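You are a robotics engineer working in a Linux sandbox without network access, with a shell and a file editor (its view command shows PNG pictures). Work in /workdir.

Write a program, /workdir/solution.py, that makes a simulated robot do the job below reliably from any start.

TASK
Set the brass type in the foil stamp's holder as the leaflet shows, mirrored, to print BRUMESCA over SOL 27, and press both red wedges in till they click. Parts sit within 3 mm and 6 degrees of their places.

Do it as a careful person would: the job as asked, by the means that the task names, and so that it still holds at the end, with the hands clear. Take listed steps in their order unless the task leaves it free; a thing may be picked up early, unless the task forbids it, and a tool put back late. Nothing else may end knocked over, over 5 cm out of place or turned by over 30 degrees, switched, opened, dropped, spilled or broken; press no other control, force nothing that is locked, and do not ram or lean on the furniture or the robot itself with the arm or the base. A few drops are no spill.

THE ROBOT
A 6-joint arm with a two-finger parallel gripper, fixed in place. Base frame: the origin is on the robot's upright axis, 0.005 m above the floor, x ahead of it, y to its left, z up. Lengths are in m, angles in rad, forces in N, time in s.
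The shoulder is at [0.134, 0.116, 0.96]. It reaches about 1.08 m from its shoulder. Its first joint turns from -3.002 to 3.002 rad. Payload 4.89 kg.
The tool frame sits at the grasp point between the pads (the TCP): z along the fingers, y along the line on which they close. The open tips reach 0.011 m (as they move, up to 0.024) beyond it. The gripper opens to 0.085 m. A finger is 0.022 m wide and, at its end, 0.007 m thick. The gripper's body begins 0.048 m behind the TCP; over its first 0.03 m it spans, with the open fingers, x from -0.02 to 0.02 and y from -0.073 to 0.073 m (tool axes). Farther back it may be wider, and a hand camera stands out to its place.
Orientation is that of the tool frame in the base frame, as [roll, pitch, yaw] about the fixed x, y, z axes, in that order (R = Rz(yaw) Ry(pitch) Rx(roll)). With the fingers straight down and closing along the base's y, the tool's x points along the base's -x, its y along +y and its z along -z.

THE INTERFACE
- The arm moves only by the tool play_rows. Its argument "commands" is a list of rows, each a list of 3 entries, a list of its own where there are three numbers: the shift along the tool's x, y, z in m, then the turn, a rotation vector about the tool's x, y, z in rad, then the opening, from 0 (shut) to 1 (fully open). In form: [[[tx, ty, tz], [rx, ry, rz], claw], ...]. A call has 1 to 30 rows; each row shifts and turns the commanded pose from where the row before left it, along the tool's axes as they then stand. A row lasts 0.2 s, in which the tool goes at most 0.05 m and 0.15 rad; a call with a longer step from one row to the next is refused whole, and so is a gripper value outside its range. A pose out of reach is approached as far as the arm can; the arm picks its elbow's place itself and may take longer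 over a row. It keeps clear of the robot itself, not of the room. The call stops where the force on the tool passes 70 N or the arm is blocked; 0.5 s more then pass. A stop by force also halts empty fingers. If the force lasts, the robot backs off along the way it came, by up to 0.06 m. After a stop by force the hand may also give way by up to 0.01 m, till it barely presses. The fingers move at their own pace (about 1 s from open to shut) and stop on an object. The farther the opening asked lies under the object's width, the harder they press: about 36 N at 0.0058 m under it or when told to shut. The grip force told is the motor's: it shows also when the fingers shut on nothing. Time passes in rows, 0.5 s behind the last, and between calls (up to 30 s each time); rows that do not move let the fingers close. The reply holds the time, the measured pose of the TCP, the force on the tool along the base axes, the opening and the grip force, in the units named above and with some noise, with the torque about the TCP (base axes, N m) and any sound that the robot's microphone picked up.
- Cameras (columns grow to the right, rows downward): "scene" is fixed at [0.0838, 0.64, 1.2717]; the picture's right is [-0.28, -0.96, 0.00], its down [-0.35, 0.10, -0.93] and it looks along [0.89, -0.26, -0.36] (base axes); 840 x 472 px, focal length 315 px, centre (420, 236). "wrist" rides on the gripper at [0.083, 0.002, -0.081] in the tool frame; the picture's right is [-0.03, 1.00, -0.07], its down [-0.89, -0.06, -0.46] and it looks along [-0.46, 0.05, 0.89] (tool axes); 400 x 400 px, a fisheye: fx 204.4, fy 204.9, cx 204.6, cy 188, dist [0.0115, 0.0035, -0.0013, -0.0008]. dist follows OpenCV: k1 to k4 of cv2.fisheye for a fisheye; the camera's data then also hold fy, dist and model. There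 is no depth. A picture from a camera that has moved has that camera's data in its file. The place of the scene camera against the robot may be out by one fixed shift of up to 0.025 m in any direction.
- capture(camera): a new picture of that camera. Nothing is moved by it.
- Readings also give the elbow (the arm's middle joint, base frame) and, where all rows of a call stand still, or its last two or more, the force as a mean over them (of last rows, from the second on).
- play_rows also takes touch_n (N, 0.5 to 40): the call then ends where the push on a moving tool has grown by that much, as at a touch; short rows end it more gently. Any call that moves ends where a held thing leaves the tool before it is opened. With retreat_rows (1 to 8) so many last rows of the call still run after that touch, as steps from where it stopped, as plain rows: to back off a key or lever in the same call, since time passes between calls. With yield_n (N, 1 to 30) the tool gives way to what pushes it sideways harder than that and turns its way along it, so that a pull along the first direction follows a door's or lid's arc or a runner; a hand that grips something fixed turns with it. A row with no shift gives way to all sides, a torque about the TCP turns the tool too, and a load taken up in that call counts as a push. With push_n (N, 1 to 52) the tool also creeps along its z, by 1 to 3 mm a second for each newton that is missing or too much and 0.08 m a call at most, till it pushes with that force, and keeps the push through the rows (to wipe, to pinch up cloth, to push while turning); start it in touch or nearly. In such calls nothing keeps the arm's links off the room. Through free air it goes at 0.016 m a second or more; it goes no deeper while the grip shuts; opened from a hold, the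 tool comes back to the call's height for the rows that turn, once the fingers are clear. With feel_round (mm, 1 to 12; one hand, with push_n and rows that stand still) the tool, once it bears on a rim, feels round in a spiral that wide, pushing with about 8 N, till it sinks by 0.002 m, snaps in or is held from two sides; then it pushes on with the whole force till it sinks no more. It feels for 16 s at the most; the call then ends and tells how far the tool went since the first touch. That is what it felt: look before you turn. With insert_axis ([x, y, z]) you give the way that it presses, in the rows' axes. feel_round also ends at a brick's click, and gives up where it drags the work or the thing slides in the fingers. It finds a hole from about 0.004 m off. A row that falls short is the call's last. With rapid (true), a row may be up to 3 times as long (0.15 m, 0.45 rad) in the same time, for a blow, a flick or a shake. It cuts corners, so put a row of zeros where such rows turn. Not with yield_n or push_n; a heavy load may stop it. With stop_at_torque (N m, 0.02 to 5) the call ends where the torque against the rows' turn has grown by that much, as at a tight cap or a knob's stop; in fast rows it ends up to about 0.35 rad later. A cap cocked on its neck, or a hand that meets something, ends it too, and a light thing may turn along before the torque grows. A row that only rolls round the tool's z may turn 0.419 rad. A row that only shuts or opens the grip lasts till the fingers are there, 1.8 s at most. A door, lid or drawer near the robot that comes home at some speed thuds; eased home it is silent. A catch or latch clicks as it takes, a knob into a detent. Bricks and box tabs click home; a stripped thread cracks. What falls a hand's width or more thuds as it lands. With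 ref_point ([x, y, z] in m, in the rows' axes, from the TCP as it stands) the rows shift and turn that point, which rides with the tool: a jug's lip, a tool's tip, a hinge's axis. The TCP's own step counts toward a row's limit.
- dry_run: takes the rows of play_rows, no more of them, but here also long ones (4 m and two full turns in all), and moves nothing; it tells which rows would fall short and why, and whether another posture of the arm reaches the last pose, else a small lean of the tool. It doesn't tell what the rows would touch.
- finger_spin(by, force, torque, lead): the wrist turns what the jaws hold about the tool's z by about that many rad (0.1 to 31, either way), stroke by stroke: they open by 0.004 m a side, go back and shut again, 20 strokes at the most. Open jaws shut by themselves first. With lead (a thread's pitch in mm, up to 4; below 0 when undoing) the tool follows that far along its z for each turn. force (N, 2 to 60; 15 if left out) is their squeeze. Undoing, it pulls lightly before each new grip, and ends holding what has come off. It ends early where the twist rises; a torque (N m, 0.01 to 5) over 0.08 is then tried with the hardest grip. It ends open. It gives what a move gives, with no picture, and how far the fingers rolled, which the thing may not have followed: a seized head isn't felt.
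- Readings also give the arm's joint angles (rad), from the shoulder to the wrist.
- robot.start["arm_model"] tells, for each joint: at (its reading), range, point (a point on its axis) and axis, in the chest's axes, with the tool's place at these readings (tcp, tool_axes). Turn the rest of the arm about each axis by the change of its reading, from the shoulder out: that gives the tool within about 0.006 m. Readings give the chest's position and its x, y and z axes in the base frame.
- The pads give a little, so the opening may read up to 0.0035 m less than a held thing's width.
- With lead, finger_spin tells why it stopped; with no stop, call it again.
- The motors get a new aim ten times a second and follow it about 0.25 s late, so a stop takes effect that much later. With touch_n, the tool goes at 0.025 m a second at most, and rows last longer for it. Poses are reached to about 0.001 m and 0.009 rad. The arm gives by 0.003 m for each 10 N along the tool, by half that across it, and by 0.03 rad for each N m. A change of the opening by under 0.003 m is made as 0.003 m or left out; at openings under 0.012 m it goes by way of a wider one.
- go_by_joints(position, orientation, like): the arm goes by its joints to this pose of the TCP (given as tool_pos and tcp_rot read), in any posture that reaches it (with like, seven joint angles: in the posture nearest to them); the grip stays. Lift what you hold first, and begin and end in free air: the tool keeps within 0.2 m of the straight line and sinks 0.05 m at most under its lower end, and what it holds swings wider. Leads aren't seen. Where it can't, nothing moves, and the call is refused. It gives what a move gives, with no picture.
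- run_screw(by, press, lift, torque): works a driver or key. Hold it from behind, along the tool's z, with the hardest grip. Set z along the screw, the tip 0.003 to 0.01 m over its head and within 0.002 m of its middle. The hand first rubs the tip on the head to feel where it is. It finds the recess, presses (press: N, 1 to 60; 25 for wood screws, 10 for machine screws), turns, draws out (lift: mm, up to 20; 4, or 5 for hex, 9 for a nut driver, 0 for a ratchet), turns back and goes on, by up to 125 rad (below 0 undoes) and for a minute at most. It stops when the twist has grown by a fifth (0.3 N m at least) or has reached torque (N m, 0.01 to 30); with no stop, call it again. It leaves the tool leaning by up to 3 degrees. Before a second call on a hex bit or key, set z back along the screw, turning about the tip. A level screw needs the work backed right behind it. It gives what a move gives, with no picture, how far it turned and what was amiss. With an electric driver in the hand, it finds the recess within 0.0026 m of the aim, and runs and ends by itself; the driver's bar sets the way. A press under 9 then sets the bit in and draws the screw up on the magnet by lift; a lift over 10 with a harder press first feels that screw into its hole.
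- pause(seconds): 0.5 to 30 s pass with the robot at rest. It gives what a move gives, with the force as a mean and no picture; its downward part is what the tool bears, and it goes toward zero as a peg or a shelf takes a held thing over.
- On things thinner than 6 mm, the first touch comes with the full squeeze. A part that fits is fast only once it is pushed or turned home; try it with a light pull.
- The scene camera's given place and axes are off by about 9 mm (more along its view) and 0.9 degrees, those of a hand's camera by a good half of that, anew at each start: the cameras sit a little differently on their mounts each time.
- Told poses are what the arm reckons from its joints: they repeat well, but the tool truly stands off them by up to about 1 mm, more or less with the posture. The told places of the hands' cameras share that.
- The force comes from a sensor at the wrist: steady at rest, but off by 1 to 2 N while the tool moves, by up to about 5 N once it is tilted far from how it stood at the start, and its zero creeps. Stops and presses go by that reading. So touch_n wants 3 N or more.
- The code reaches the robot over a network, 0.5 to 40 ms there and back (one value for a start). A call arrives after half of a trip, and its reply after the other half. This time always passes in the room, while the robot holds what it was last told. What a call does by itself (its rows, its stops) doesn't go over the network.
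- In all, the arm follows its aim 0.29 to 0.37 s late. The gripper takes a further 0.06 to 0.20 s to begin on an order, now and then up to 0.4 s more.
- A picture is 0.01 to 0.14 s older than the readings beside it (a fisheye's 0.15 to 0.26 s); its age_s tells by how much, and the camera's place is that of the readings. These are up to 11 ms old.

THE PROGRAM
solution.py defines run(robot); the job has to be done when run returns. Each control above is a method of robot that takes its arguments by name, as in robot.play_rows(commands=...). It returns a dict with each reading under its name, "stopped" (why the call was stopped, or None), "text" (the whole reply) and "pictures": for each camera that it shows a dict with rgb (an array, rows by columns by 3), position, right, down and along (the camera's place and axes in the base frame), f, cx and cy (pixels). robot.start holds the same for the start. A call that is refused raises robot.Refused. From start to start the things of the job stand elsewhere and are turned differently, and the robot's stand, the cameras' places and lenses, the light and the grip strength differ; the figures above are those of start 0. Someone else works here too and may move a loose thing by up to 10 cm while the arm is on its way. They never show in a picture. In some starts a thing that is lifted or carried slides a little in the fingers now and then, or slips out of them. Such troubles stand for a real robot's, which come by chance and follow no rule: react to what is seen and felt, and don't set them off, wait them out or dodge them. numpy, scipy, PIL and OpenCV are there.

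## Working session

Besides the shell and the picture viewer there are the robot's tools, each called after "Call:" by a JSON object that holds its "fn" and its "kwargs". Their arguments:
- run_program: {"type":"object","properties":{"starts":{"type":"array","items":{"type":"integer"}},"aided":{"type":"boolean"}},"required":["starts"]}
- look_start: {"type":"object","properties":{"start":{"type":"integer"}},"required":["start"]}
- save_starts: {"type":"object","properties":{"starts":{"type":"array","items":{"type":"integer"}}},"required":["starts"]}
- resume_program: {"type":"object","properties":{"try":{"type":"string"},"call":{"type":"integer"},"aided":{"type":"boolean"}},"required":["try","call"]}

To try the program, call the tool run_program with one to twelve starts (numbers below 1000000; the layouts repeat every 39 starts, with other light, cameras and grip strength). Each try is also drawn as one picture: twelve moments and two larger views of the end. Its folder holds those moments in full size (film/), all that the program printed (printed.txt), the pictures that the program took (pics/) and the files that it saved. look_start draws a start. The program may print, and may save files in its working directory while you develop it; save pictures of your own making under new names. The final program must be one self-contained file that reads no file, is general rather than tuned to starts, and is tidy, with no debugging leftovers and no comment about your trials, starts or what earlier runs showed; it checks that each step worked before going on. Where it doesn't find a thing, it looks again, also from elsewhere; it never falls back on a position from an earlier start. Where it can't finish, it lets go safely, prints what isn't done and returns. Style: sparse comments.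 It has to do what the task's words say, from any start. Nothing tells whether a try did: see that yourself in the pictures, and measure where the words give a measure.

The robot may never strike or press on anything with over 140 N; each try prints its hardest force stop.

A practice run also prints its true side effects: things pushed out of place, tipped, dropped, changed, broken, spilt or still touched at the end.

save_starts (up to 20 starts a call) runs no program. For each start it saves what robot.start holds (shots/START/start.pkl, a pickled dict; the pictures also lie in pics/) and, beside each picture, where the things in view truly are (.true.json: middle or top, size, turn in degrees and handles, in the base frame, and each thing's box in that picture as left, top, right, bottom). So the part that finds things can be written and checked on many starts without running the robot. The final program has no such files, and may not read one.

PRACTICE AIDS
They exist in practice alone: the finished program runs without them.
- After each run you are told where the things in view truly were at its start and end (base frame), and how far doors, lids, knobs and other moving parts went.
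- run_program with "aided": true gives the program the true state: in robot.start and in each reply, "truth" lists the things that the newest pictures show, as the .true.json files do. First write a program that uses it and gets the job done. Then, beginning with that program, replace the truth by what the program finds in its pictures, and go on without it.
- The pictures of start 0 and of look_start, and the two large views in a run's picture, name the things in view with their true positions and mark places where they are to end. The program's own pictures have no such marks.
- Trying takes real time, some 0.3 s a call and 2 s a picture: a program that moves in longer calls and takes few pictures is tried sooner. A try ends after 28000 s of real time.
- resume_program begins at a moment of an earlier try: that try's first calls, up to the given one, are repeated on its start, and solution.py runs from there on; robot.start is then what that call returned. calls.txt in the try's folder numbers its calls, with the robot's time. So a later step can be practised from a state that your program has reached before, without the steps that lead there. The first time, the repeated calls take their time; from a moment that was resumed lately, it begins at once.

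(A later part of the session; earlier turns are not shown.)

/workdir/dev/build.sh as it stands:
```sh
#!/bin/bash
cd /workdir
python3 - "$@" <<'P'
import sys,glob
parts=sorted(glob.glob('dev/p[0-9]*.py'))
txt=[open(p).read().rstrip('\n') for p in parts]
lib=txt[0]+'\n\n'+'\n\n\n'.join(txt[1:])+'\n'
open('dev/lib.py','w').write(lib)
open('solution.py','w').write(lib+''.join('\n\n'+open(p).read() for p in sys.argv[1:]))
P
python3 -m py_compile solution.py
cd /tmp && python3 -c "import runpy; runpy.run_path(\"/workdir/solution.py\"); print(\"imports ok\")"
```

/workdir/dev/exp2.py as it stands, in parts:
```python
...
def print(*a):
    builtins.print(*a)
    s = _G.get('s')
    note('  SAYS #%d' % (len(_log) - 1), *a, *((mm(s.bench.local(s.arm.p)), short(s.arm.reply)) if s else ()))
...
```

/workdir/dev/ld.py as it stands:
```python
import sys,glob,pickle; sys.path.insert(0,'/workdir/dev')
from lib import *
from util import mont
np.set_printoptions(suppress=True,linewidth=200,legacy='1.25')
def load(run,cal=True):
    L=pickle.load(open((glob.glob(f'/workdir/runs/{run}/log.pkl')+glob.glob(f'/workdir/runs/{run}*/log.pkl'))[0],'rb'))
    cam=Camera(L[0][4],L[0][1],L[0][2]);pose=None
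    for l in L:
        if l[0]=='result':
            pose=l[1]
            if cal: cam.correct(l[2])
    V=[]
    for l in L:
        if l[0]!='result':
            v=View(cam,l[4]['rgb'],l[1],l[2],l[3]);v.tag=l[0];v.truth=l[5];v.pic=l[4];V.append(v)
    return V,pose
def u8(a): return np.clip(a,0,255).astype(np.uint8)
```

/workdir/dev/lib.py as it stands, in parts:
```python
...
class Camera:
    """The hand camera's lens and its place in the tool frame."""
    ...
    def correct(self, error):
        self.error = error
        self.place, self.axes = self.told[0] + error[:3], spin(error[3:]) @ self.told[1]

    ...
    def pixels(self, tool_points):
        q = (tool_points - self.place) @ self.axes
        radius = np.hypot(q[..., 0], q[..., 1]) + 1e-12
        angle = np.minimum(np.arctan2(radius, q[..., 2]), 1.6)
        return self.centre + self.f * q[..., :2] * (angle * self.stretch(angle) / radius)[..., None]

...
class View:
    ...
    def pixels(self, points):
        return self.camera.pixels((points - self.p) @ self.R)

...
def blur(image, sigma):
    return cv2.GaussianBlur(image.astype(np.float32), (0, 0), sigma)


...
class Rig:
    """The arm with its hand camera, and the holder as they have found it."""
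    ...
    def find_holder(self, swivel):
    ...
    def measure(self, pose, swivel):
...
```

Call:
{"fn": "run_program", "kwargs": {"starts": [164,165,166,167,168]}}

```text
start 164: the program ran to its end; ended at 998 s after 528 calls; force stops 0; side effects: none; picture: runs/057_start164/film.png
truly, at the start (base frame, m): letter b slug middle [0.272, 0.652, 0.743], turned 150.0 degrees; letter r slug middle [0.506, 0.781, 0.743], turned -122.0 degrees; letter u slug middle [0.369, 0.619, 0.743], turned 122.0 degrees; letter m slug middle [0.367, 0.856, 0.743], turned -98.0 degrees; letter e slug middle [0.511, 0.704, 0.743], turned 37.0 degrees; letter s slug middle [0.235, 0.677, 0.743], turned 167.0 degrees; letter c slug middle [0.145, 0.641, 0.743], turned 78.0 degrees; letter a slug middle [-0.014, 0.842, 0.743], turned -90.0 degrees; letter s slug middle [0.039, 0.6, 0.743], turned 56.0 degrees; letter o slug middle [0.099, 0.799, 0.743], turned 139.0 degrees; letter l slug middle [0.159, 0.713, 0.743], turned -29.0 degrees; blank slug middle [0.374, 0.697, 0.74], turned -174.0 degrees; figure two slug middle [0.421, 0.845, 0.743], turned 137.0 degrees; figure seven slug middle [0.55, 0.671, 0.743], turned -43.0 degrees; locking wedge middle [0.199, 0.696, 0.739], turned -139.0 degrees; locking wedge middle [0.188, 0.833, 0.739], turned 165.0 degrees
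truly, at the end (base frame, m): letter b slug middle [0.366, 0.807, 0.755], turned 3.0 degrees; letter r slug middle [0.35, 0.806, 0.755], turned 3.0 degrees; letter u slug middle [0.334, 0.804, 0.755], turned 3.0 degrees; letter m slug middle [0.318, 0.803, 0.755], turned 3.0 degrees; letter e slug middle [0.302, 0.803, 0.755], turned 3.0 degrees; letter s slug middle [0.285, 0.802, 0.755], turned 3.0 degrees; letter c slug middle [0.268, 0.801, 0.755], turned 3.0 degrees; letter a slug middle [0.252, 0.801, 0.755], turned 3.0 degrees; letter s slug middle [0.352, 0.752, 0.755], turned -177.0 degrees; letter o slug middle [0.336, 0.751, 0.755], turned -177.0 degrees; letter l slug middle [0.32, 0.75, 0.755], turned 3.0 degrees; blank slug middle [0.304, 0.749, 0.752], turned 3.0 degrees; figure two slug middle [0.287, 0.748, 0.755], turned 3.0 degrees; figure seven slug middle [0.271, 0.748, 0.755], turned 3.0 degrees; locking wedge middle [0.255, 0.747, 0.754], turned 3.0 degrees; locking wedge middle [0.236, 0.8, 0.754], turned 3.0 degrees
B: it has slipped out of the fingers
R: it has slipped out of the fingers
A: it has slipped out of the fingers
Both lines are set and locked.

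start 165: the program ran to its end; ended at 124 s after 70 calls; force stops 0; side effects: none; picture: runs/057_start165/film.png
truly, at the start (base frame, m): letter b slug middle [0.58, 0.474, 0.751], turned 4.0 degrees; letter r slug middle [0.111, 0.575, 0.751], turned 24.0 degrees; letter u slug middle [0.479, 0.485, 0.751], turned 114.0 degrees; letter m slug middle [0.17, 0.732, 0.751], turned -8.0 degrees; letter e slug middle [0.614, 0.441, 0.751], turned 166.0 degrees; letter s slug middle [0.518, 0.386, 0.751], turned 91.0 degrees; letter c slug middle [0.273, 0.614, 0.751], turned 69.0 degrees; letter a slug middle [0.514, 0.444, 0.751], turned 104.0 degrees; letter s slug middle [0.796, 0.417, 0.751], turned 127.0 degrees; letter o slug middle [0.491, 0.662, 0.751], turned 83.0 degrees; letter l slug middle [0.443, 0.448, 0.751], turned -19.0 degrees; blank slug middle [0.368, 0.522, 0.748], turned -15.0 degrees; figure two slug middle [0.69, 0.404, 0.751], turned 105.0 degrees; figure seven slug middle [0.656, 0.436, 0.751], turned -97.0 degrees; locking wedge middle [0.359, 0.444, 0.747], turned 46.0 degrees; locking wedge middle [0.773, 0.74, 0.747], turned -120.0 degrees
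truly, at the end (base frame, m): letter b slug middle [0.58, 0.474, 0.751], turned 4.0 degrees; letter r slug middle [0.111, 0.575, 0.751], turned 24.0 degrees; letter u slug middle [0.479, 0.485, 0.751], turned 114.0 degrees; letter m slug middle [0.17, 0.732, 0.751], turned -8.0 degrees; letter e slug middle [0.614, 0.441, 0.751], turned 166.0 degrees; letter s slug middle [0.518, 0.386, 0.751], turned 91.0 degrees; letter c slug middle [0.273, 0.614, 0.751], turned 69.0 degrees; letter a slug middle [0.514, 0.444, 0.751], turned 104.0 degrees; letter s slug middle [0.796, 0.417, 0.751], turned 127.0 degrees; letter o slug middle [0.491, 0.662, 0.751], turned 83.0 degrees; letter l slug middle [0.443, 0.448, 0.751], turned -19.0 degrees; blank slug middle [0.368, 0.522, 0.748], turned -15.0 degrees; figure two slug middle [0.69, 0.404, 0.751], turned 105.0 degrees; figure seven slug middle [0.656, 0.436, 0.751], turned -97.0 degrees; locking wedge middle [0.359, 0.444, 0.747], turned 46.0 degrees; locking wedge middle [0.773, 0.74, 0.747], turned -120.0 degrees
the holder's plate is not where it was seen
the holder's plate is not where it was seen
the holder's plate is not where it was seen
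Not done: the holder and the leaflet could not be located.
Still to set: B, R, U, M, E, S, C, A, wedge, S, O, L, blank, 2, 7, wedge
Wedges still to press: 2

start 166: the program ran to its end; ended at 719 s after 383 calls; force stops 0; side effects: none; picture: runs/057_start166/film.png
truly, at the start (base frame, m): letter b slug middle [0.1, 0.641, 0.745], turned -85.0 degrees; letter r slug middle [0.182, 0.669, 0.745], turned -57.0 degrees; letter u slug middle [0.499, 0.714, 0.745], turned -98.0 degrees; letter m slug middle [0.288, 0.636, 0.745], turned -14.0 degrees; letter e slug middle [0.08, 0.787, 0.745], turned 144.0 degrees; letter s slug middle [0.161, 0.804, 0.745], turned 19.0 degrees; letter c slug middle [0.272, 0.833, 0.745], turned 34.0 degrees; letter a slug middle [0.407, 0.835, 0.745], turned -54.0 degrees; letter s slug middle [0.308, 0.847, 0.745], turned -28.0 degrees; letter o slug middle [0.424, 0.741, 0.745], turned 175.0 degrees; letter l slug middle [0.394, 0.688, 0.745], turned 157.0 degrees; blank slug middle [-0.029, 0.713, 0.743], turned -93.0 degrees; figure two slug middle [0.546, 0.818, 0.745], turned 77.0 degrees; figure seven slug middle [0.322, 0.693, 0.745], turned -148.0 degrees; locking wedge middle [0.374, 0.596, 0.742], turned 13.0 degrees; locking wedge middle [0.085, 0.738, 0.742], turned 126.0 degrees
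truly, at the end (base frame, m): letter b slug middle [0.331, 0.792, 0.757], turned 9.0 degrees; letter r slug middle [0.316, 0.789, 0.757], turned 9.0 degrees; letter u slug middle [0.3, 0.787, 0.757], turned 9.0 degrees; letter m slug middle [0.284, 0.785, 0.757], turned 9.0 degrees; letter e slug middle [0.267, 0.782, 0.757], turned 9.0 degrees; letter s slug middle [0.252, 0.778, 0.757], turned -171.0 degrees; letter c slug middle [0.235, 0.777, 0.757], turned 9.0 degrees; letter a slug middle [0.219, 0.774, 0.757], turned 9.0 degrees; letter s slug middle [0.324, 0.736, 0.757], turned 9.0 degrees; letter o slug middle [0.308, 0.734, 0.757], turned 9.0 degrees; letter l slug middle [0.292, 0.731, 0.757], turned 9.0 degrees; blank slug middle [0.277, 0.728, 0.755], turned 9.0 degrees; figure two slug middle [0.26, 0.726, 0.757], turned 9.0 degrees; figure seven slug middle [0.244, 0.723, 0.757], turned 9.0 degrees; locking wedge middle [0.228, 0.72, 0.756], turned 9.0 degrees; locking wedge middle [0.203, 0.771, 0.756], turned 9.0 degrees
Both lines are set and locked.

start 167: the program ran to its end; ended at 951 s after 507 calls; force stops 0; side effects: none; picture: runs/057_start167/film.png
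truly, at the start (base frame, m): letter b slug middle [0.487, 0.656, 0.748], turned 108.0 degrees; letter r slug middle [0.141, 0.685, 0.748], turned 67.0 degrees; letter u slug middle [0.24, 0.552, 0.748], turned -178.0 degrees; letter m slug middle [0.446, 0.735, 0.748], turned -63.0 degrees; letter e slug middle [0.589, 0.603, 0.748], turned -135.0 degrees; letter s slug middle [0.335, 0.601, 0.748], turned -60.0 degrees; letter c slug middle [0.557, 0.561, 0.748], turned 137.0 degrees; letter a slug middle [0.038, 0.721, 0.748], turned 6.0 degrees; letter s slug middle [0.533, 0.638, 0.748], turned 46.0 degrees; letter o slug middle [0.202, 0.619, 0.748], turned 93.0 degrees; letter l slug middle [0.184, 0.494, 0.748], turned -146.0 degrees; blank slug middle [-0.067, 0.527, 0.745], turned 161.0 degrees; figure two slug middle [0.628, 0.745, 0.748], turned 18.0 degrees; figure seven slug middle [0.432, 0.608, 0.748], turned -171.0 degrees; locking wedge middle [-0.012, 0.524, 0.744], turned 135.0 degrees; locking wedge middle [0.114, 0.605, 0.744], turned -76.0 degrees
truly, at the end (base frame, m): letter b slug middle [0.376, 0.706, 0.76], turned 4.0 degrees; letter r slug middle [0.36, 0.704, 0.76], turned 3.0 degrees; letter u slug middle [0.343, 0.704, 0.76], turned 4.0 degrees; letter m slug middle [0.327, 0.702, 0.76], turned 3.0 degrees; letter e slug middle [0.311, 0.701, 0.76], turned 4.0 degrees; letter s slug middle [0.295, 0.7, 0.76], turned -176.0 degrees; letter c slug middle [0.279, 0.699, 0.76], turned 4.0 degrees; letter a slug middle [0.262, 0.698, 0.76], turned 4.0 degrees; letter s slug middle [0.363, 0.65, 0.76], turned -177.0 degrees; letter o slug middle [0.347, 0.649, 0.76], turned -177.0 degrees; letter l slug middle [0.331, 0.648, 0.76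], turned 3.0 degrees; blank slug middle [0.315, 0.647, 0.757], turned -177.0 degrees; figure two slug middle [0.298, 0.647, 0.76], turned 4.0 degrees; figure seven slug middle [0.282, 0.645, 0.76], turned 4.0 degrees; locking wedge middle [0.266, 0.644, 0.759], turned 4.0 degrees; locking wedge middle [0.246, 0.697, 0.759], turned 4.0 degrees
R: it has slipped out of the fingers
R: it has slipped out of the fingers
C: it has slipped out of the fingers
Both lines are set and locked.

start 168: the program ran to its end; ended at 721 s after 392 calls; force stops 0; side effects: none; picture: runs/057_start168/film.png
truly, at the start (base frame, m): letter b slug middle [0.483, 0.509, 0.75], turned -62.0 degrees; letter r slug middle [0.255, 0.654, 0.75], turned 92.0 degrees; letter u slug middle [0.356, 0.74, 0.75], turned 16.0 degrees; letter m slug middle [0.679, 0.545, 0.75], turned -172.0 degrees; letter e slug middle [0.525, 0.495, 0.75], turned -86.0 degrees; letter s slug middle [0.12, 0.542, 0.75], turned -5.0 degrees; letter c slug middle [0.275, 0.515, 0.75], turned -177.0 degrees; letter a slug middle [0.119, 0.582, 0.75], turned 165.0 degrees; letter s slug middle [0.623, 0.461, 0.75], turned 135.0 degrees; letter o slug middle [0.668, 0.498, 0.75], turned 111.0 degrees; letter l slug middle [0.406, 0.747, 0.75], turned -94.0 degrees; blank slug middle [0.365, 0.615, 0.748], turned 7.0 degrees; figure two slug middle [0.37, 0.568, 0.75], turned -80.0 degrees; figure seven slug middle [0.202, 0.511, 0.75], turned -119.0 degrees; locking wedge middle [0.595, 0.594, 0.746], turned 26.0 degrees; locking wedge middle [0.52, 0.568, 0.746], turned -70.0 degrees
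truly, at the end (base frame, m): letter b slug middle [0.529, 0.681, 0.762], turned -9.0 degrees; letter r slug middle [0.513, 0.683, 0.762], turned -9.0 degrees; letter u slug middle [0.497, 0.685, 0.762], turned -9.0 degrees; letter m slug middle [0.481, 0.688, 0.762], turned -8.0 degrees; letter e slug middle [0.465, 0.69, 0.762], turned -9.0 degrees; letter s slug middle [0.505, 0.629, 0.762], turned 171.0 degrees; letter c slug middle [0.433, 0.695, 0.762], turned -9.0 degrees; letter a slug middle [0.417, 0.698, 0.762], turned -9.0 degrees; letter s slug middle [0.449, 0.692, 0.762], turned -9.0 degrees; letter o slug middle [0.489, 0.632, 0.762], turned 171.0 degrees; letter l slug middle [0.473, 0.634, 0.762], turned -9.0 degrees; blank slug middle [0.457, 0.636, 0.76], turned 171.0 degrees; figure two slug middle [0.441, 0.639, 0.762], turned -9.0 degrees; figure seven slug middle [0.425, 0.642, 0.762], turned -9.0 degrees; locking wedge middle [0.408, 0.644, 0.761], turned -9.0 degrees; locking wedge middle [0.4, 0.7, 0.761], turned -9.0 degrees
Both lines are set and locked.
```

```bash
cd /workdir; sed -n 694,775p solution.py; sed -n 330,498p solution.py; head -30 runs/057_start165/calls.txt | tr '\n' '|'
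```

```text
BENCH_GUESS = 0.74


class Rig:
    """The arm with its hand camera, and the holder as they have found it."""

    def __init__(self, robot):
        self.robot, self.arm = robot, Arm(robot)
        self.camera = Camera(robot.start["pictures"]["wrist"], self.arm.p, self.arm.R)
        self.holder = self.leaflet = None

    def picture(self):
        rgb = self.robot.capture(camera="wrist")["pictures"]["wrist"]["rgb"]
        return View(self.camera, rgb, self.arm.p, self.arm.R, self.arm.width)

    def view_from(self, p, R):
        self.arm.go(p, R, rest=1)
        return self.picture()

    def polar(self, bearing, distance, height):
        return self.arm.shoulder * [1, 1, 0] + turn(2, bearing) @ [distance, 0, height]

    def find_holder(self, swivel):
        ahead = heading(self.arm.p - self.arm.shoulder)
        for bearings in (ahead + np.array([0, 0.5, -0.5]), np.linspace(-0.7, 1.6, 6), np.linspace(1.4, -0.5, 5)):
            guesses = []
            for bearing in np.clip(bearings + swivel, -0.95, 1.75):
                view = self.view_from(self.polar(bearing, 0.62, BENCH_GUESS + 0.28), pointing(bearing + np.pi, -0.3))
                score, pose = match_holder(view, self.polar(bearing, 0.72, BENCH_GUESS), 0.8,
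                                           bearing + np.radians(np.arange(-150, 20, 4)), 0.003)
                pose, agreement = fit_holder(view, pose)
                guesses.append((score + agreement, pose))
            for _, pose in sorted(guesses, key=lambda g: -g[0])[:2]:
                bearing = np.clip(heading(pose[:3] - self.arm.shoulder), -0.95, 1.75)
                view = self.view_from(self.polar(bearing, 0.66, BENCH_GUESS + 0.24), pointing(bearing + np.pi, -0.25))
                score, pose = match_holder(view, np.array([*pose[:2], BENCH_GUESS]), 0.36,
                                           pose[3] + np.radians(np.arange(-8, 9, 2)), 0.002)
                pose, agreement = fit_holder(view, pose)
                if score > 0.5 and agreement > 0.5:
                    return pose
        raise Trouble("the holder is not to be seen")

    def feel_bench(self, pose):
        """The bench's height, from a light touch on the holder's plate."""
        arm = self.arm
        arm.opening = 0.0
        arm.go(from_frame(pose, [0.081, CHANNELS[1][0], 0.065]), pointing(pose[3] - np.pi / 2), rest=4)
        touched = arm.shift(-0.05 * UP, step=0.0015, touch_n=4)
        height = arm.p[2] - tip_reach(0) - PLATE[2]
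        arm.shift(0.05 * UP)
        if not touched or abs(height - pose[2]) > 0.015:
            raise Trouble("the holder's plate is not where it was seen")
        return height

    def locate(self):
        """Finds the holder and the leaflet and calibrates the camera on them; returns the views taken."""
        for swivel in (0, 0.3, -0.3):
            self.camera.correct(np.zeros(6))
            try:
                return self.measure(self.find_holder(swivel / 2), swivel)
            except Trouble as trouble:
                print(trouble)
        raise Trouble("the holder and the leaflet could not be located")

    def measure(self, pose, swivel):
        views, poses = [], []
        for yaw, height in ((0, 0.13), (-1.57, 0.1), (-0.8, 0.08), (1.57, 0.1), (0.8, 0.08), (0, 0.07)):
            R = pointing(pose[3] - np.pi / 2 + np.clip(yaw + swivel, -1.57, 1.57))
            views.append(self.view_from(pose[:3] + height * UP - 0.02 * R[:, 0], R))
            guess = match_holder(views[-1], pose[:3], 0.3, [pose[3]], 0.0015)[1]
            poses.append(fit_holder(views[-1], guess, (6, 4, 3, 2))[0])
            pose = poses[0]
        pose, _ = calibrate(views, poses, np.median([p[2] for p in poses]))
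        self.holder, misfit = calibrate(views, [pose] * len(views), self.feel_bench(pose))
        if misfit > 0.6:
            raise Trouble("the views of the holder do not agree")
        self.leaflet, contrast = find_leaflet(views, self.holder)
        if contrast < 0.2:
            raise Trouble("the leaflet is not to be seen")
        return views



# The holder's frame: on the bench under its middle, x away from the wedges, y towards the long channel.
PLATE = (0.0998, 0.0498, 0.012)
EAR = (0.1216, 0.011, 0.0043)
RAIL_TOP, RAIL_INNER, RAIL_OUTER, END_RAIL = 0.021, 0.0115, 0.0155, 0.0054
CHANNELS = ((0.027, 0.0733), (-0.027, 0.057))
MARK, MARK_HALF = 0.0085, 0.006

# The leaflet's frame: on the bench in the middle of its front edge. The drawings' corners are in mm on its face.
LEAFLET_SIZE, LEAFLET_LEAN = (0.42, 0.195, 0.265), 0.47
DRAWINGS = (((33, 16), (168, 16), (168, 85), (33, 85)), ((-168, 39), (-48, 15), (-36, 72), (-152, 93)))


def from_frame(pose, points):
    return pose[:3] + np.asarray(points) @ turn(2, pose[3]).T


def into_frame(pose, points):
    return (points - pose[:3]) @ turn(2, pose[3])


def holder_edges(eye):
    """Points on the edges seen from eye: place, direction, the lighter side, and kind (plate, rail, red mark)."""
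    edges = []

    def add(axis, lighter, at, low, high, z, kind):
        n = max(3, int((high - low) / 0.004))
        e = np.zeros((n, 10))
        e[:, axis], e[:, 1 - axis], e[:, 2] = at, np.linspace(low, high, n), z
        e[:, 4 - axis], e[:, 6 + axis], e[:, 9] = 1, lighter, kind
        edges.append(e)

    for s in (-1, 1):
        def outside(axis, at, z):
            return s * (eye[axis] - at) / (eye[2] - z)

        if outside(0, s * PLATE[0], PLATE[2]) < 0.03:
            add(0, s, s * PLATE[0], -0.045, -0.02, PLATE[2], 0)
            add(0, s, s * PLATE[0], 0.02, 0.045, PLATE[2], 0)
        if -0.6 < outside(1, s * PLATE[1], PLATE[2]) < 0.03:
            add(1, s, s * PLATE[1], -0.094, 0.094, PLATE[2], 0)
        if outside(0, s * EAR[0], EAR[2]) < 0.03:
            add(0, s, s * EAR[0], -0.008, 0.008, EAR[2], 0)
        for y, half in CHANNELS:
            if s * y < 0 or -0.6 < outside(1, y + s * RAIL_OUTER, RAIL_TOP) < 0.3:
                add(1, -s, y + s * RAIL_OUTER, -half, half, RAIL_TOP, 1)
            if outside(1, y + s * RAIL_INNER, RAIL_TOP) < 0.8:
                add(1, s, y + s * RAIL_INNER, 0.003 - half, half - 0.003, RAIL_TOP, 1)
            add(0, -s, s * (half + END_RAIL), y - 0.012, y + 0.012, RAIL_TOP, 1)
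            if outside(0, s * half, RAIL_TOP) < 0.8:
                add(0, s, s * half, y - 0.008, y + 0.008, RAIL_TOP, 1)
            mark = MARK - half
            if abs(eye[1] - y) < 0.7 * eye[2] and (s > 0 or eye[0] > mark):
                add(0, -s, mark + s * MARK_HALF, y - 0.004, y + 0.004, PLATE[2], 2)
    return np.vstack(edges)


def band(image, pitch):
    return blur(image, 1.0) - blur(image, 0.012 / pitch)


def holder_pattern(yaw, pitch, eye):
    n = int(0.132 / pitch) * 2 + 1
    rim = grid(RAIL_TOP * UP, turn(2, -yaw), 3 * n, 3 * n, pitch / 3)
    eye = turn(2, -yaw) @ eye

    def box(y, a, b, z):
        q = eye + (rim - eye) * (eye[2] - z) / (eye[2] - RAIL_TOP)
        return (abs(q[..., 0]) < a) & (abs(q[..., 1] - y) < b)

    def shrink(image):
        return cv2.resize(image.astype(np.float32), (n, n), interpolation=cv2.INTER_AREA)

    shade = np.where(box(0, *PLATE) | box(0, *PLATE[:2], 0) | box(0, *EAR), 0.4, 1.0)
    for y, half in CHANNELS:
        shade[box(y, half + END_RAIL, RAIL_OUTER, RAIL_TOP) & ~box(y, half, RAIL_INNER, RAIL_TOP)] = 1.05
    area = shrink(box(0, 0.118, 0.064, 0.008))
    pattern = band(shrink(shade), pitch) * area
    return pattern / norm(pattern), area


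def match_holder(view, centre, size, yaws, pitch):
    """The best match of the holder's look within a square of the bench: score and pose."""
    n = int(size / pitch)
    points = grid(centre + RAIL_TOP * UP, np.eye(3), n, n, pitch)
    image, seen = view.sample(view.grey, points)
    weight = seen.astype(np.float32)
    fill = blur(image * weight, 5) / (blur(weight, 5) + 1e-4)
    image = band(np.where(seen, image, fill), pitch) * weight
    best = (-1.0, None)
    for yaw in yaws:
        pattern, area = holder_pattern(yaw, pitch, view.eye - centre)
        score = cv2.filter2D(image, -1, pattern) / np.sqrt(cv2.filter2D(image * image + 9, -1, area))
        _, top, _, (u, v) = cv2.minMaxLoc(score)
        if top > best[0]:
            best = top, np.array([*points[v, u, :2], centre[2], yaw])
    return best


def trace_holder(view, pose, reach):
    R = turn(2, pose[3])
    edges = holder_edges((view.eye - pose[:3]) @ R)
    parts, in_view = [], 0
    for image, e in ((view.grey, edges[edges[:, 9] < 2]), (view.rgb[..., 0] - view.rgb[..., 1], edges[edges[:, 9] == 2])):
        if len(e):
            uv, n, found, seen = find_edges(view, blur(image, 0.7), from_frame(pose, e[:, :3]),
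                                            e[:, 3:6] @ R.T, e[:, 6:9] @ R.T, reach, 5)
            parts.append(np.column_stack([e[:, :3], uv, n, e[:, 9]])[found])
            in_view += seen.sum()
    return np.vstack(parts), in_view


def edge_errors(view, pose, trace):
    return np.sum((view.pixels(from_frame(pose, trace[:, :3])) - trace[:, 3:5]) * trace[:, 5:7], axis=1)


def fit_holder(view, pose, reaches=(4, 3, 2), firm=(1, 1, 30, 1)):
    """The holder's pose from one view, and the share of its edges that agree."""
    prior = (pose, np.array(firm, float))
    for reach in reaches:
        trace, in_view = trace_holder(view, pose, reach)
        pose = solve(lambda x: edge_errors(view, x, trace), pose, reach / 4, prior)
    return pose, np.sum(abs(edge_errors(view, pose, trace)) < 0.8) / max(in_view, 60)


def calibrate(views, poses, height):
    """Fits the camera's mounting error and the holder's pose to several views of the holder."""
    camera = views[0].camera
    x = np.concatenate([camera.error, poses[0], [0, 0]])
    x[8] = height
    mean = np.concatenate([np.zeros(6), x[6:]])
    weight = np.array([200] * 3 + [100] * 3 + [1, 1, 3e4, 1, 1, 1], float)

    def residual(x):
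        camera.correct(x[:6])
        spread = np.array([x[10], x[11], 0])
        return np.concatenate([edge_errors(v, x[6:10], t) + spread[t[:, 7].astype(int)] for v, t in zip(views, traces)])

    for reach, scale in ((2, 10), (3, 1), (2, 0.4)):
        traces = [trace_holder(v, pose, reach)[0] for v, pose in zip(views, poses)]
        x = solve(residual, x, scale, (mean, weight))
        misfit = np.median(abs(residual(x)))
        poses = [x[6:10]] * len(views)
    return x[6:10], misfit


def find_leaflet(views, holder):
    """The pose of the leaflet's stand, from the outlines of the two dark drawings on it."""
    quads = np.array(DRAWINGS) / 1000
    sides = np.roll(quads, -1, axis=1) - quads
    outward = sides[..., ::-1] * [1, -1] / norm(sides, axis=2, keepdims=True)
    face = turn(0, np.pi / 2 - LEAFLET_LEAN)[:, :2]
    pose = np.append(from_frame(holder, [0, 0.14, 0]), holder[3])
    for step, counts in ((0.01, (16, 8, 5)), (0.004, (3, 3, 3)), (0.0015, (3, 3, 3))):
        rims = np.array([[quads + t * sides + s * (0.6 * step + 0.001) * outward for t in (0.1, 0.25, 0.75, 0.9)]
                         for s in (1, -1)]).reshape(-1, 2) @ face.T
        poses = [np.append(from_frame(pose, [i * step, j * step, 0]), pose[3] + 6 * k * step)
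                 for i, j, k in product(*(range(-n, n + 1) for n in counts))]
        points = np.array([from_frame(option, rims) for option in poses])
        total = count = 0
        for view in views:
            (light, dark), seen = (np.split(a, 2, axis=1) for a in view.sample(np.log(blur(view.grey, 0.7) + 10), points))
            total += np.sum(np.clip(light - dark, -0.5, 0.5) * np.all(seen, axis=0), axis=1)
            count += np.all(seen, axis=0).sum(axis=1)
        contrast = total / (count + 20)
        pose = poses[contrast.argmax()]
    return pose, contrast.max()


1 3.3 s play_rows|2 3.4 s capture|3 6.6 s play_rows|4 6.6 s capture|5 12.3 s play_rows|6 12.3 s capture|7 14.5 s play_rows|8 14.5 s capture|9 17.1 s play_rows|10 17.2 s capture|11 20.6 s play_rows|12 20.6 s capture|13 22.9 s play_rows|14 22.9 s capture|15 27.5 s play_rows|16 27.6 s capture|17 29.8 s play_rows|18 29.8 s capture|19 32.1 s play_rows|20 32.1 s capture|21 35.0 s play_rows|22 37.5 s play_rows|23 38.6 s play_rows|24 41.6 s play_rows|25 41.7 s capture|26 45.9 s play_rows|27 45.9 s capture|28 52.5 s play_rows|29 52.5 s capture|30 56.7 s play_rows|
```

View /workdir/runs/057_start165/film.png

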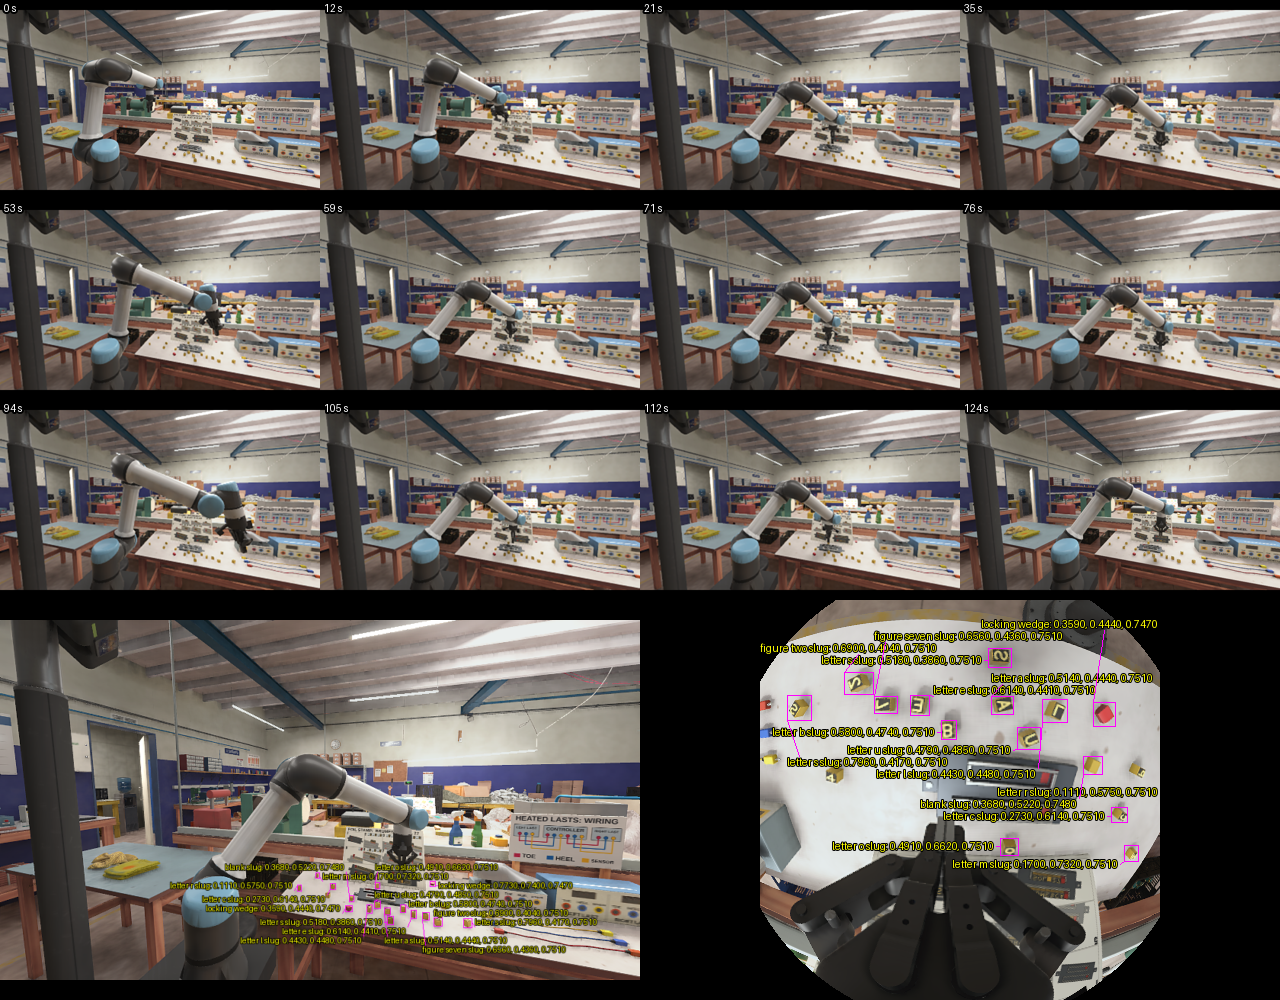

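```bash
cd /workdir && sed -n 30,70p runs/057_start165/calls.txt | tr '\n' '|'; cat dev/devlog.py | head -60; cat > dev/exp12.py <<'E'
def run(robot):
    play = robot.play_rows
    def logged(**k):
        r = play(**k)
        if "touch_n" in k:
            print(np.round(r["tool_pos"], 4), r["force"], r["stopped"], "|", r["text"][:500].replace("\n", " "))
        else:
            print("   ", np.round(r["tool_pos"], 4), r["force"], r["grip_width"], r["stopped"])
        return r
    robot.play_rows = logged
    feel = Rig.feel_bench
    def f(self, pose):
        print("pose", pose, self.camera.error)
        return feel(self, pose)
    Rig.feel_bench = f
    rig = Rig(robot)
    try:
        rig.measure(rig.find_holder(0), 0)
    except Trouble as t:
        print(t)
E
dev/build.sh dev/exp12.py
```

```text
30 56.7 s play_rows|31 56.8 s capture|32 59.4 s play_rows|33 59.4 s capture|34 62.8 s play_rows|35 62.8 s capture|36 65.1 s play_rows|37 65.1 s capture|38 69.3 s play_rows|39 69.3 s capture|40 71.1 s play_rows|41 71.2 s capture|42 73.4 s play_rows|43 73.4 s capture|44 76.2 s play_rows|45 78.6 s play_rows|46 79.7 s play_rows|47 82.8 s play_rows|48 82.8 s capture|49 87.0 s play_rows|50 87.1 s capture|51 93.6 s play_rows|52 93.6 s capture|53 99.4 s play_rows|54 99.4 s capture|55 102.0 s play_rows|56 102.0 s capture|57 105.0 s play_rows|58 105.1 s capture|59 106.9 s play_rows|60 107.0 s capture|61 111.6 s play_rows|62 111.6 s capture|63 113.8 s play_rows|64 113.8 s capture|65 116.1 s play_rows|66 116.1 s capture|67 118.8 s play_rows|68 121.1 s play_rows|69 122.2 s play_rows|70 123.9 s play_rows|import pickle, time, builtins, traceback
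np.set_printoptions(suppress=True, linewidth=200, legacy='1.25')
_f = open('notes.txt', 'w')
_log = []
def note(*a): builtins.print(*a, file=_f, flush=True)
def mm(v): return np.round(np.array(v) * 1000, 1)
def _picture(self):
    r = self.robot.capture(camera='wrist')
    if not _log: _log.append(('start', np.array(self.robot.start['tool_pos']), Rotation.from_euler('xyz', self.robot.start['tcp_rot']).as_matrix(), self.robot.start['grip_width'], self.robot.start['pictures']['wrist'], self.robot.start.get('truth')))
    import sys
    _log.append((sys._getframe(1).f_code.co_name + '/' + sys._getframe(2).f_code.co_name, self.arm.p, self.arm.R, self.arm.width, r['pictures']['wrist'], r.get('truth')))
    v = View(self.camera, r['pictures']['wrist']['rgb'], self.arm.p, self.arm.R, self.arm.width)
    v.truth, v.index = r.get('truth'), len(_log) - 1
    return v
Rig.picture = _picture
def save_log(rig):
    pickle.dump(_log + [('result', rig.holder, rig.camera.error, rig.leaflet)], open('log.pkl', 'wb'))
imports ok
```

Call:
{"fn": "run_program", "kwargs": {"starts": [165], "aided": true}}

```text
start 165: the program ran to its end; ended at 38 s after 23 calls; force stops 0; side effects: none; picture: runs/058_start165/film.png
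truly, at the start (base frame, m): letter b slug middle [0.58, 0.474, 0.751], turned 4.0 degrees; letter r slug middle [0.111, 0.575, 0.751], turned 24.0 degrees; letter u slug middle [0.479, 0.485, 0.751], turned 114.0 degrees; letter m slug middle [0.17, 0.732, 0.751], turned -8.0 degrees; letter e slug middle [0.614, 0.441, 0.751], turned 166.0 degrees; letter s slug middle [0.518, 0.386, 0.751], turned 91.0 degrees; letter c slug middle [0.273, 0.614, 0.751], turned 69.0 degrees; letter a slug middle [0.514, 0.444, 0.751], turned 104.0 degrees; letter s slug middle [0.796, 0.417, 0.751], turned 127.0 degrees; letter o slug middle [0.491, 0.662, 0.751], turned 83.0 degrees; letter l slug middle [0.443, 0.448, 0.751], turned -19.0 degrees; blank slug middle [0.368, 0.522, 0.748], turned -15.0 degrees; figure two slug middle [0.69, 0.404, 0.751], turned 105.0 degrees; figure seven slug middle [0.656, 0.436, 0.751], turned -97.0 degrees; locking wedge middle [0.359, 0.444, 0.747], turned 46.0 degrees; locking wedge middle [0.773, 0.74, 0.747], turned -120.0 degrees
truly, at the end (base frame, m): letter b slug middle [0.58, 0.474, 0.751], turned 4.0 degrees; letter r slug middle [0.111, 0.575, 0.751], turned 24.0 degrees; letter u slug middle [0.479, 0.485, 0.751], turned 114.0 degrees; letter m slug middle [0.17, 0.732, 0.751], turned -8.0 degrees; letter e slug middle [0.614, 0.441, 0.751], turned 166.0 degrees; letter s slug middle [0.518, 0.386, 0.751], turned 91.0 degrees; letter c slug middle [0.273, 0.614, 0.751], turned 69.0 degrees; letter a slug middle [0.514, 0.444, 0.751], turned 104.0 degrees; letter s slug middle [0.796, 0.417, 0.751], turned 127.0 degrees; letter o slug middle [0.491, 0.662, 0.751], turned 83.0 degrees; letter l slug middle [0.443, 0.448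, 0.751], turned -19.0 degrees; blank slug middle [0.368, 0.522, 0.748], turned -15.0 degrees; figure two slug middle [0.69, 0.404, 0.751], turned 105.0 degrees; figure seven slug middle [0.656, 0.436, 0.751], turned -97.0 degrees; locking wedge middle [0.359, 0.444, 0.747], turned 46.0 degrees; locking wedge middle [0.773, 0.74, 0.747], turned -120.0 degrees
    [0.1237 0.6164 1.0199] [0.0, 0.0, 0.0] 0.0851 None
    [-0.0507  0.6096  1.02  ] [0.3, 0.4, 0.0] 0.0851 None
    [0.413  0.5096 1.0186] [0.5, 0.6, -0.3] 0.0851 None
    [0.4636 0.5223 0.9787] [0.4, -0.1, 0.0] 0.0851 None
    [0.5044 0.5923 0.8523] [0.2, 0.0, -0.1] 0.0851 None
    [0.5162 0.5668 0.82  ] [-0.4, 0.6, 0.3] 0.0851 None
    [0.512  0.5812 0.7997] [-0.3, 0.0, -0.1] 0.0851 None
    [0.4755 0.5714 0.8199] [-0.2, 0.4, -0.1] 0.0851 None
    [0.4833 0.5845 0.7996] [0.4, -0.1, 0.3] 0.0851 None
    [0.4989 0.589  0.79  ] [-0.1, -0.1, 0.1] 0.0851 None
pose [ 0.49888345  0.56316861  0.72134475 -0.11929854] [ 0.00675459 -0.00543663  0.00028556 -0.00664911 -0.00348412  0.00600854]
    [0.5763 0.5261 0.7843] [-0.3, 0.3, -0.3] 0.0 None
[0.5762 0.526  0.7746] [0.1, 0.6, 0.6] stopped in row 9: the force on the tool changed by as much as was asked; the commanded pose now lies on the row's line, as far along as the tool got | time_s: 37.4 tool_pos: [0.5762, 0.526, 0.7746] tcp_rot: [3.139, 0.0, -1.686] force: [0.1, 0.6, 0.6] moment: [-0.09, 0.03, 0.03] grip_width: 0.0 grip_force: 31.6 joint angles: [0.613, 0.819, 0.0, 1.391, 2.208, 1.571, -0.845] elbow: [0.31, 0.1839, 1.2498] joints allow a turn about the tool's z of: [3.84, -2.094] chest position: [-0.0001, -0.0001, 0.96] chest axes: [[1.0, 0.0, 0.0], [0.0, 1.0, 0.0], [0.0, 0.0, 1.0]] stopped in row 9: the force on the tool changed by as much as was asked; the comman
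    [0.5768 0.526  0.8241] [0.1, 0.1, -0.4] 0.0 None
the holder's plate is not where it was seen
```

```bash
cd /workdir && cp dev/final_v3.py solution.py; cd dev && ../py - <<'P'
import glob,pickle,numpy as np
np.set_printoptions(suppress=True,linewidth=200,precision=1)
E={}
for f in sorted(glob.glob('/workdir/runs/*/log.pkl')):
    n=int(f.split('start')[1].split('/')[0])
    if n in E: continue
    try: L=pickle.load(open(f,'rb'))
    except Exception as e: continue
    if L[-1][0]=='result' and np.any(L[-1][2]): E[n]=L[-1][2]
A=np.array(list(E.values()))
ax=np.array([[-0.03,1,-0.07],[-0.89,-0.06,-0.46],[-0.46,0.05,0.89]])
B=A[:,:3]@ax.T*1000
print(len(A),'sd',B.std(0),'mean',B.mean(0),'rot sd deg',np.degrees(A[:,3:]).std(0))
print(np.sort(B[:,2]));print(abs(B[:,:2]).max(0))
pickle.dump(E,open('camerr.pkl','wb'))
P
cat lay.py | head -40
```

```text
from ld import *
D={}
for k,v in pickle.load(open('/workdir/dev/layouts.pkl','rb')).items():
    if v and (v[0]%39 not in D or len(v[2])>=len(D[v[0]%39][2])): D[v[0]%39]=v
class FakeRobot:
    def __init__(s,n): s.start=pickle.load(open(f'/workdir/shots/{n}/start.pkl','rb'))
def bench_of(n):
    b=Bench(Arm(FakeRobot(n)),D[n][1],pickle.load(open('/workdir/dev/leaf.pkl','rb'))[n])
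    for t in D[n][2]:
        if 'slug' not in t['name'] and 'wedge' not in t['name']: continue
        sort=WEDGE if 'wedge' in t['name'] else BLANK if 'blank' in t['name'] else {'two':'2','seven':'7','four':'4'}.get(t['name'].split()[1],t['name'].split()[1].upper())
        p=Part(colour_of(sort),np.array(t['centre']),None);p.sort=sort;p.t=t
        b.loose.append(p)
    return b
if __name__=='__main__':
    img=np.full((640,1100,3),255,np.uint8)
    def px(q): return int(550+q[0]*1000),int(380-q[1]*1000)
    cv2.rectangle(img,px((-.1,-.05)),px((.1,.05)),(0,0,0),1)
    cv2.rectangle(img,px((-.21,.1275)),px((.21,.33)),(0,0,0),1)
    cv2.rectangle(img,px((.401,.06)),px((.6,.33)),(0,0,0),1)
    for n in sorted(D):
        b=bench_of(n)
        print(n,b.local(b.arm.shoulder)[:2].round(2),end=' ')
        for p in b.loose:
            q=b.local(p.p); d=norm((p.p-b.arm.shoulder)[:2])
            cv2.circle(img,px(q),3,(255,0,0) if p.t['tilt']>30 else (0,0,255),-1 if p.sort==WEDGE else 1)
            if q[1]>0.08 or d>0.92 or d<0.42 or q[0]>0.37: cv2.putText(img,f'{n}:{d:.2f}',px(q),0,0.4,(0,0,0))
    mont([img],1,'a')
def runs_by_layout():
    out={}
    for k,v in sorted(pickle.load(open('/workdir/dev/layouts.pkl','rb')).items()):
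        if v: out[v[0]%39]=k
    return out
def mosaic(V,pose,pitch=0.0025):
    P=grid(from_frame(pose,[0.02,0.06,0]),turn(2,pose[3]),int(1.04/pitch),int(0.62/pitch),pitch)
    best=np.full(P.shape[:2],9.);im=np.zeros(P.shape,np.float32)
    for v in V:
        s,seen=v.sample(v.rgb,P)
        d=v.eye-P;c=np.sum(d*d,axis=2)/d[...,2]
        m=seen&(c<best);im[m]=s[m];best[m]=c[m]Traceback (most recent call last):
  File "<stdin>", line 9, in <module>
ValueError: The truth value of an array with more than one element is ambiguous. Use a.any() or a.all()
```

Call:
{"fn": "save_starts", "kwargs": {"starts": [165,200,201,202,203,204,205,206,207,208,209,210,211,212,213,214,215,216,217,218]}}

```text
shots/165: start.pkl, pics/000_scene.true.json, pics/000_wrist.true.json
shots/200: start.pkl, pics/000_scene.true.json, pics/000_wrist.true.json
shots/201: start.pkl, pics/000_scene.true.json, pics/000_wrist.true.json
shots/202: start.pkl, pics/000_scene.true.json, pics/000_wrist.true.json
shots/203: start.pkl, pics/000_scene.true.json, pics/000_wrist.true.json
shots/204: start.pkl, pics/000_scene.true.json, pics/000_wrist.true.json
shots/205: start.pkl, pics/000_scene.true.json, pics/000_wrist.true.json
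shots/206: start.pkl, pics/000_scene.true.json, pics/000_wrist.true.json
shots/207: start.pkl, pics/000_scene.true.json, pics/000_wrist.true.json
shots/208: start.pkl, pics/000_scene.true.json, pics/000_wrist.true.json
shots/209: start.pkl, pics/000_scene.true.json, pics/000_wrist.true.json
shots/210: start.pkl, pics/000_scene.true.json, pics/000_wrist.true.json
shots/211: start.pkl, pics/000_scene.true.json, pics/000_wrist.true.json
shots/212: start.pkl, pics/000_scene.true.json, pics/000_wrist.true.json
shots/213: start.pkl, pics/000_scene.true.json, pics/000_wrist.true.json
shots/214: start.pkl, pics/000_scene.true.json, pics/000_wrist.true.json
shots/215: start.pkl, pics/000_scene.true.json, pics/000_wrist.true.json
shots/216: start.pkl, pics/000_scene.true.json, pics/000_wrist.true.json
shots/217: start.pkl, pics/000_scene.true.json, pics/000_wrist.true.json
shots/218: start.pkl, pics/000_scene.true.json, pics/000_wrist.true.json
```

```bash
cd /workdir/dev && ../py - <<'P'
import glob,pickle,numpy as np
np.set_printoptions(suppress=True,linewidth=200,precision=1)
E={}
for f in sorted(glob.glob('/workdir/runs/*/log.pkl')):
    n=int(f.split('start')[1].split('/')[0])
    if n in E: continue
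    try: L=pickle.load(open(f,'rb'))
    except Exception as e: continue
    if isinstance(L[-1][0],str) and L[-1][0]=='result' and np.any(L[-1][2]): E[n]=L[-1][2]
A=np.array(list(E.values()))
ax=np.array([[-0.03,1,-0.07],[-0.89,-0.06,-0.46],[-0.46,0.05,0.89]])
B=A[:,:3]@ax.T*1000
print(len(A),'sd',B.std(0),'mean',B.mean(0),'rot sd deg',np.degrees(A[:,3:]).std(0))
print(np.sort(B[:,2]));print(abs(B[:,:2]).max(0))
pickle.dump(E,open('camerr.pkl','wb'))
P
cat > scan.py <<'P'
from ld import *
import json
from scipy.optimize import least_squares
def scan(n):
    s=pickle.load(open(f'/workdir/shots/{n}/start.pkl','rb'));pic=s['pictures']['wrist']
    p,R=np.array(s['tool_pos']),Rotation.from_euler('xyz',s['tcp_rot']).as_matrix()
    cam=Camera(pic,p,R);v=View(cam,pic['rgb'],p,R,0.085)
    T=[t for t in json.load(open(f'/workdir/shots/{n}/pics/000_wrist.true.json'))['things'] if 'slug' in t['name'] and 'box' in t]
    e=np.full(6,np.nan)
    if len(T)>=6:
        C=np.array([t['centre'] for t in T]);B=np.array([t['box'] for t in T],float);M=(B[:,:2]+B[:,2:])/2
        def res(x):
            cam.correct(x);return np.concatenate([(v.pixels(C)-M).ravel()/0.5,x[:3]/0.008,x[3:]/0.006])
        e=least_squares(res,np.zeros(6),loss='soft_l1',diff_step=None,x_scale=0.01).x
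    g=v.grey;m=v.clear
    hi=g-blur(g,1.0);gr=np.hypot(*np.gradient(blur(g,2)))
    flat=m&(gr<np.percentile(gr[m],25));edge=m&(gr>np.percentile(gr[m],95))
    sharp=np.mean(np.hypot(*np.gradient(blur(g,0.5)))[edge])/np.mean(gr[edge])
    b=np.median(v.rgb[m&(g>np.percentile(g[m],90))],axis=0)
    return dict(n=n,along=e[:3]@cam.told[1][:,2]*1000,k=len(T),noise=hi[flat].std(),sharp=sharp,bright=b.mean(),rg=b[0]/b[1],gb=b[1]/b[2],sat=np.mean(v.rgb.max(axis=2)[m]>250),cx=cam.told[0][0]*1000,cy=cam.told[0][1]*1000,cz=cam.told[0][2]*1000,tilt=np.degrees(np.arcsin(-cam.told[1][0,2])),yaw=np.degrees(np.arcsin(cam.told[1][1,2])),f=cam.f[0])
if __name__=='__main__':
    E=pickle.load(open('camerr.pkl','rb'));ax=np.array([-0.46,0.05,0.89])
    S=[scan(int(d.split('/')[-1])) for d in sorted(glob.glob('/workdir/shots/*'))]
    pickle.dump(S,open('scan.pkl','wb'))
    P=np.array([(s['along'],E[s['n']][:3]@ax*1000) for s in S if s['n'] in E and np.isfinite(s['along'])])
    print(len(S),'corr',np.corrcoef(P.T)[0,1],'sd',P.std(0),[round(s['along'],1) for s in S if s['n']==165])
    for k in list(S[0])[1:]:
        if k=='k': continue
        o=sorted((s for s in S if np.isfinite(s[k])),key=lambda s:s[k])
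        print(k,' '.join(f"{s['n']}:{s[k]:.2f}" for s in o[:4]),'...',' '.join(f"{s['n']}:{s[k]:.2f}" for s in o[-4:]))
P
../py scan.py
```

```text
75 sd [3.  3.  5.9] mean [-0.1 -0.  -2. ] rot sd deg [0.3 0.3 0.2]
[-15.7 -14.4 -11.1 -10.7 -10.6 -10.3 -10.1  -9.6  -9.4  -9.4  -7.8  -7.8  -7.6  -7.4  -7.4  -7.3  -7.   -6.8  -6.7  -6.6  -6.4  -6.4  -6.1  -5.7  -5.7  -5.4  -5.3  -4.9  -4.8  -4.6  -3.1  -2.6  -2.5
  -2.4  -2.1  -2.   -1.8  -1.8  -1.6  -1.6  -1.5  -1.2  -1.   -1.   -0.7  -0.2  -0.1  -0.1   0.1   0.3   0.8   0.9   1.1   1.4   2.    2.2   2.3   2.5   3.    3.2   3.2   3.4   4.1   4.2   4.3   6.4
   6.6   6.7   6.8   7.2   7.4   8.1   8.6   9.4  10.8]
[8.1 6.9]
63 corr 0.9479276050681787 sd [5.54731962 5.61602584] [-17.6]
along 165:-17.60 29:-15.79 5:-13.80 35:-13.63 ... 34:6.17 33:7.77 25:8.34 213:9.23
noise 3:0.79 87:0.85 207:0.89 208:0.93 ... 0:2.50 209:2.81 31:3.06 12:3.11
sharp 20:1.43 17:1.43 10:1.45 212:1.46 ... 34:1.92 11:1.93 200:2.00 213:2.09
bright 35:179.00 212:179.67 37:179.67 14:181.33 ... 18:254.67 208:255.00 29:255.00 48:255.00
rg 33:0.94 1:0.95 25:0.96 3:0.97 ... 200:1.12 2:1.13 206:1.15 8:1.29
gb 217:0.92 36:0.95 114:0.95 30:0.97 ... 25:1.17 26:1.18 202:1.18 8:1.21
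sat 1:0.00 114:0.00 14:0.00 19:0.00 ... 13:0.33 23:0.33 34:0.35 8:0.47
cx 213:73.90 16:73.90 33:74.30 31:74.90 ... 17:83.80 18:83.80 14:84.45 35:84.90
cy 35:-6.52 212:-5.80 204:-5.79 17:-5.70 ... 210:5.18 3:5.38 1:6.13 165:6.58
cz 0:-80.83 17:-80.60 2:-80.40 215:-80.20 ... 4:-73.90 31:-73.80 202:-73.65 114:-72.44
tilt 16:20.74 216:20.98 25:21.11 200:21.18 ... 13:29.78 133:29.93 30:30.32 214:30.42
yaw 212:-3.88 209:-3.59 34:-3.54 3:-3.48 ... 165:3.50 36:3.56 202:3.65 25:3.85
f 204:182.40 17:185.70 3:186.10 214:186.50 ... 206:212.50 218:213.10 26:213.10 13:214.10
numpy/_core/fromnumeric.py:3860: RuntimeWarning: Mean of empty slice.
  return _methods._mean(a, axis=axis, dtype=dtype,
numpy/_core/_methods.py:136: RuntimeWarning: invalid value encountered in divide
  ret = um.true_divide(
```

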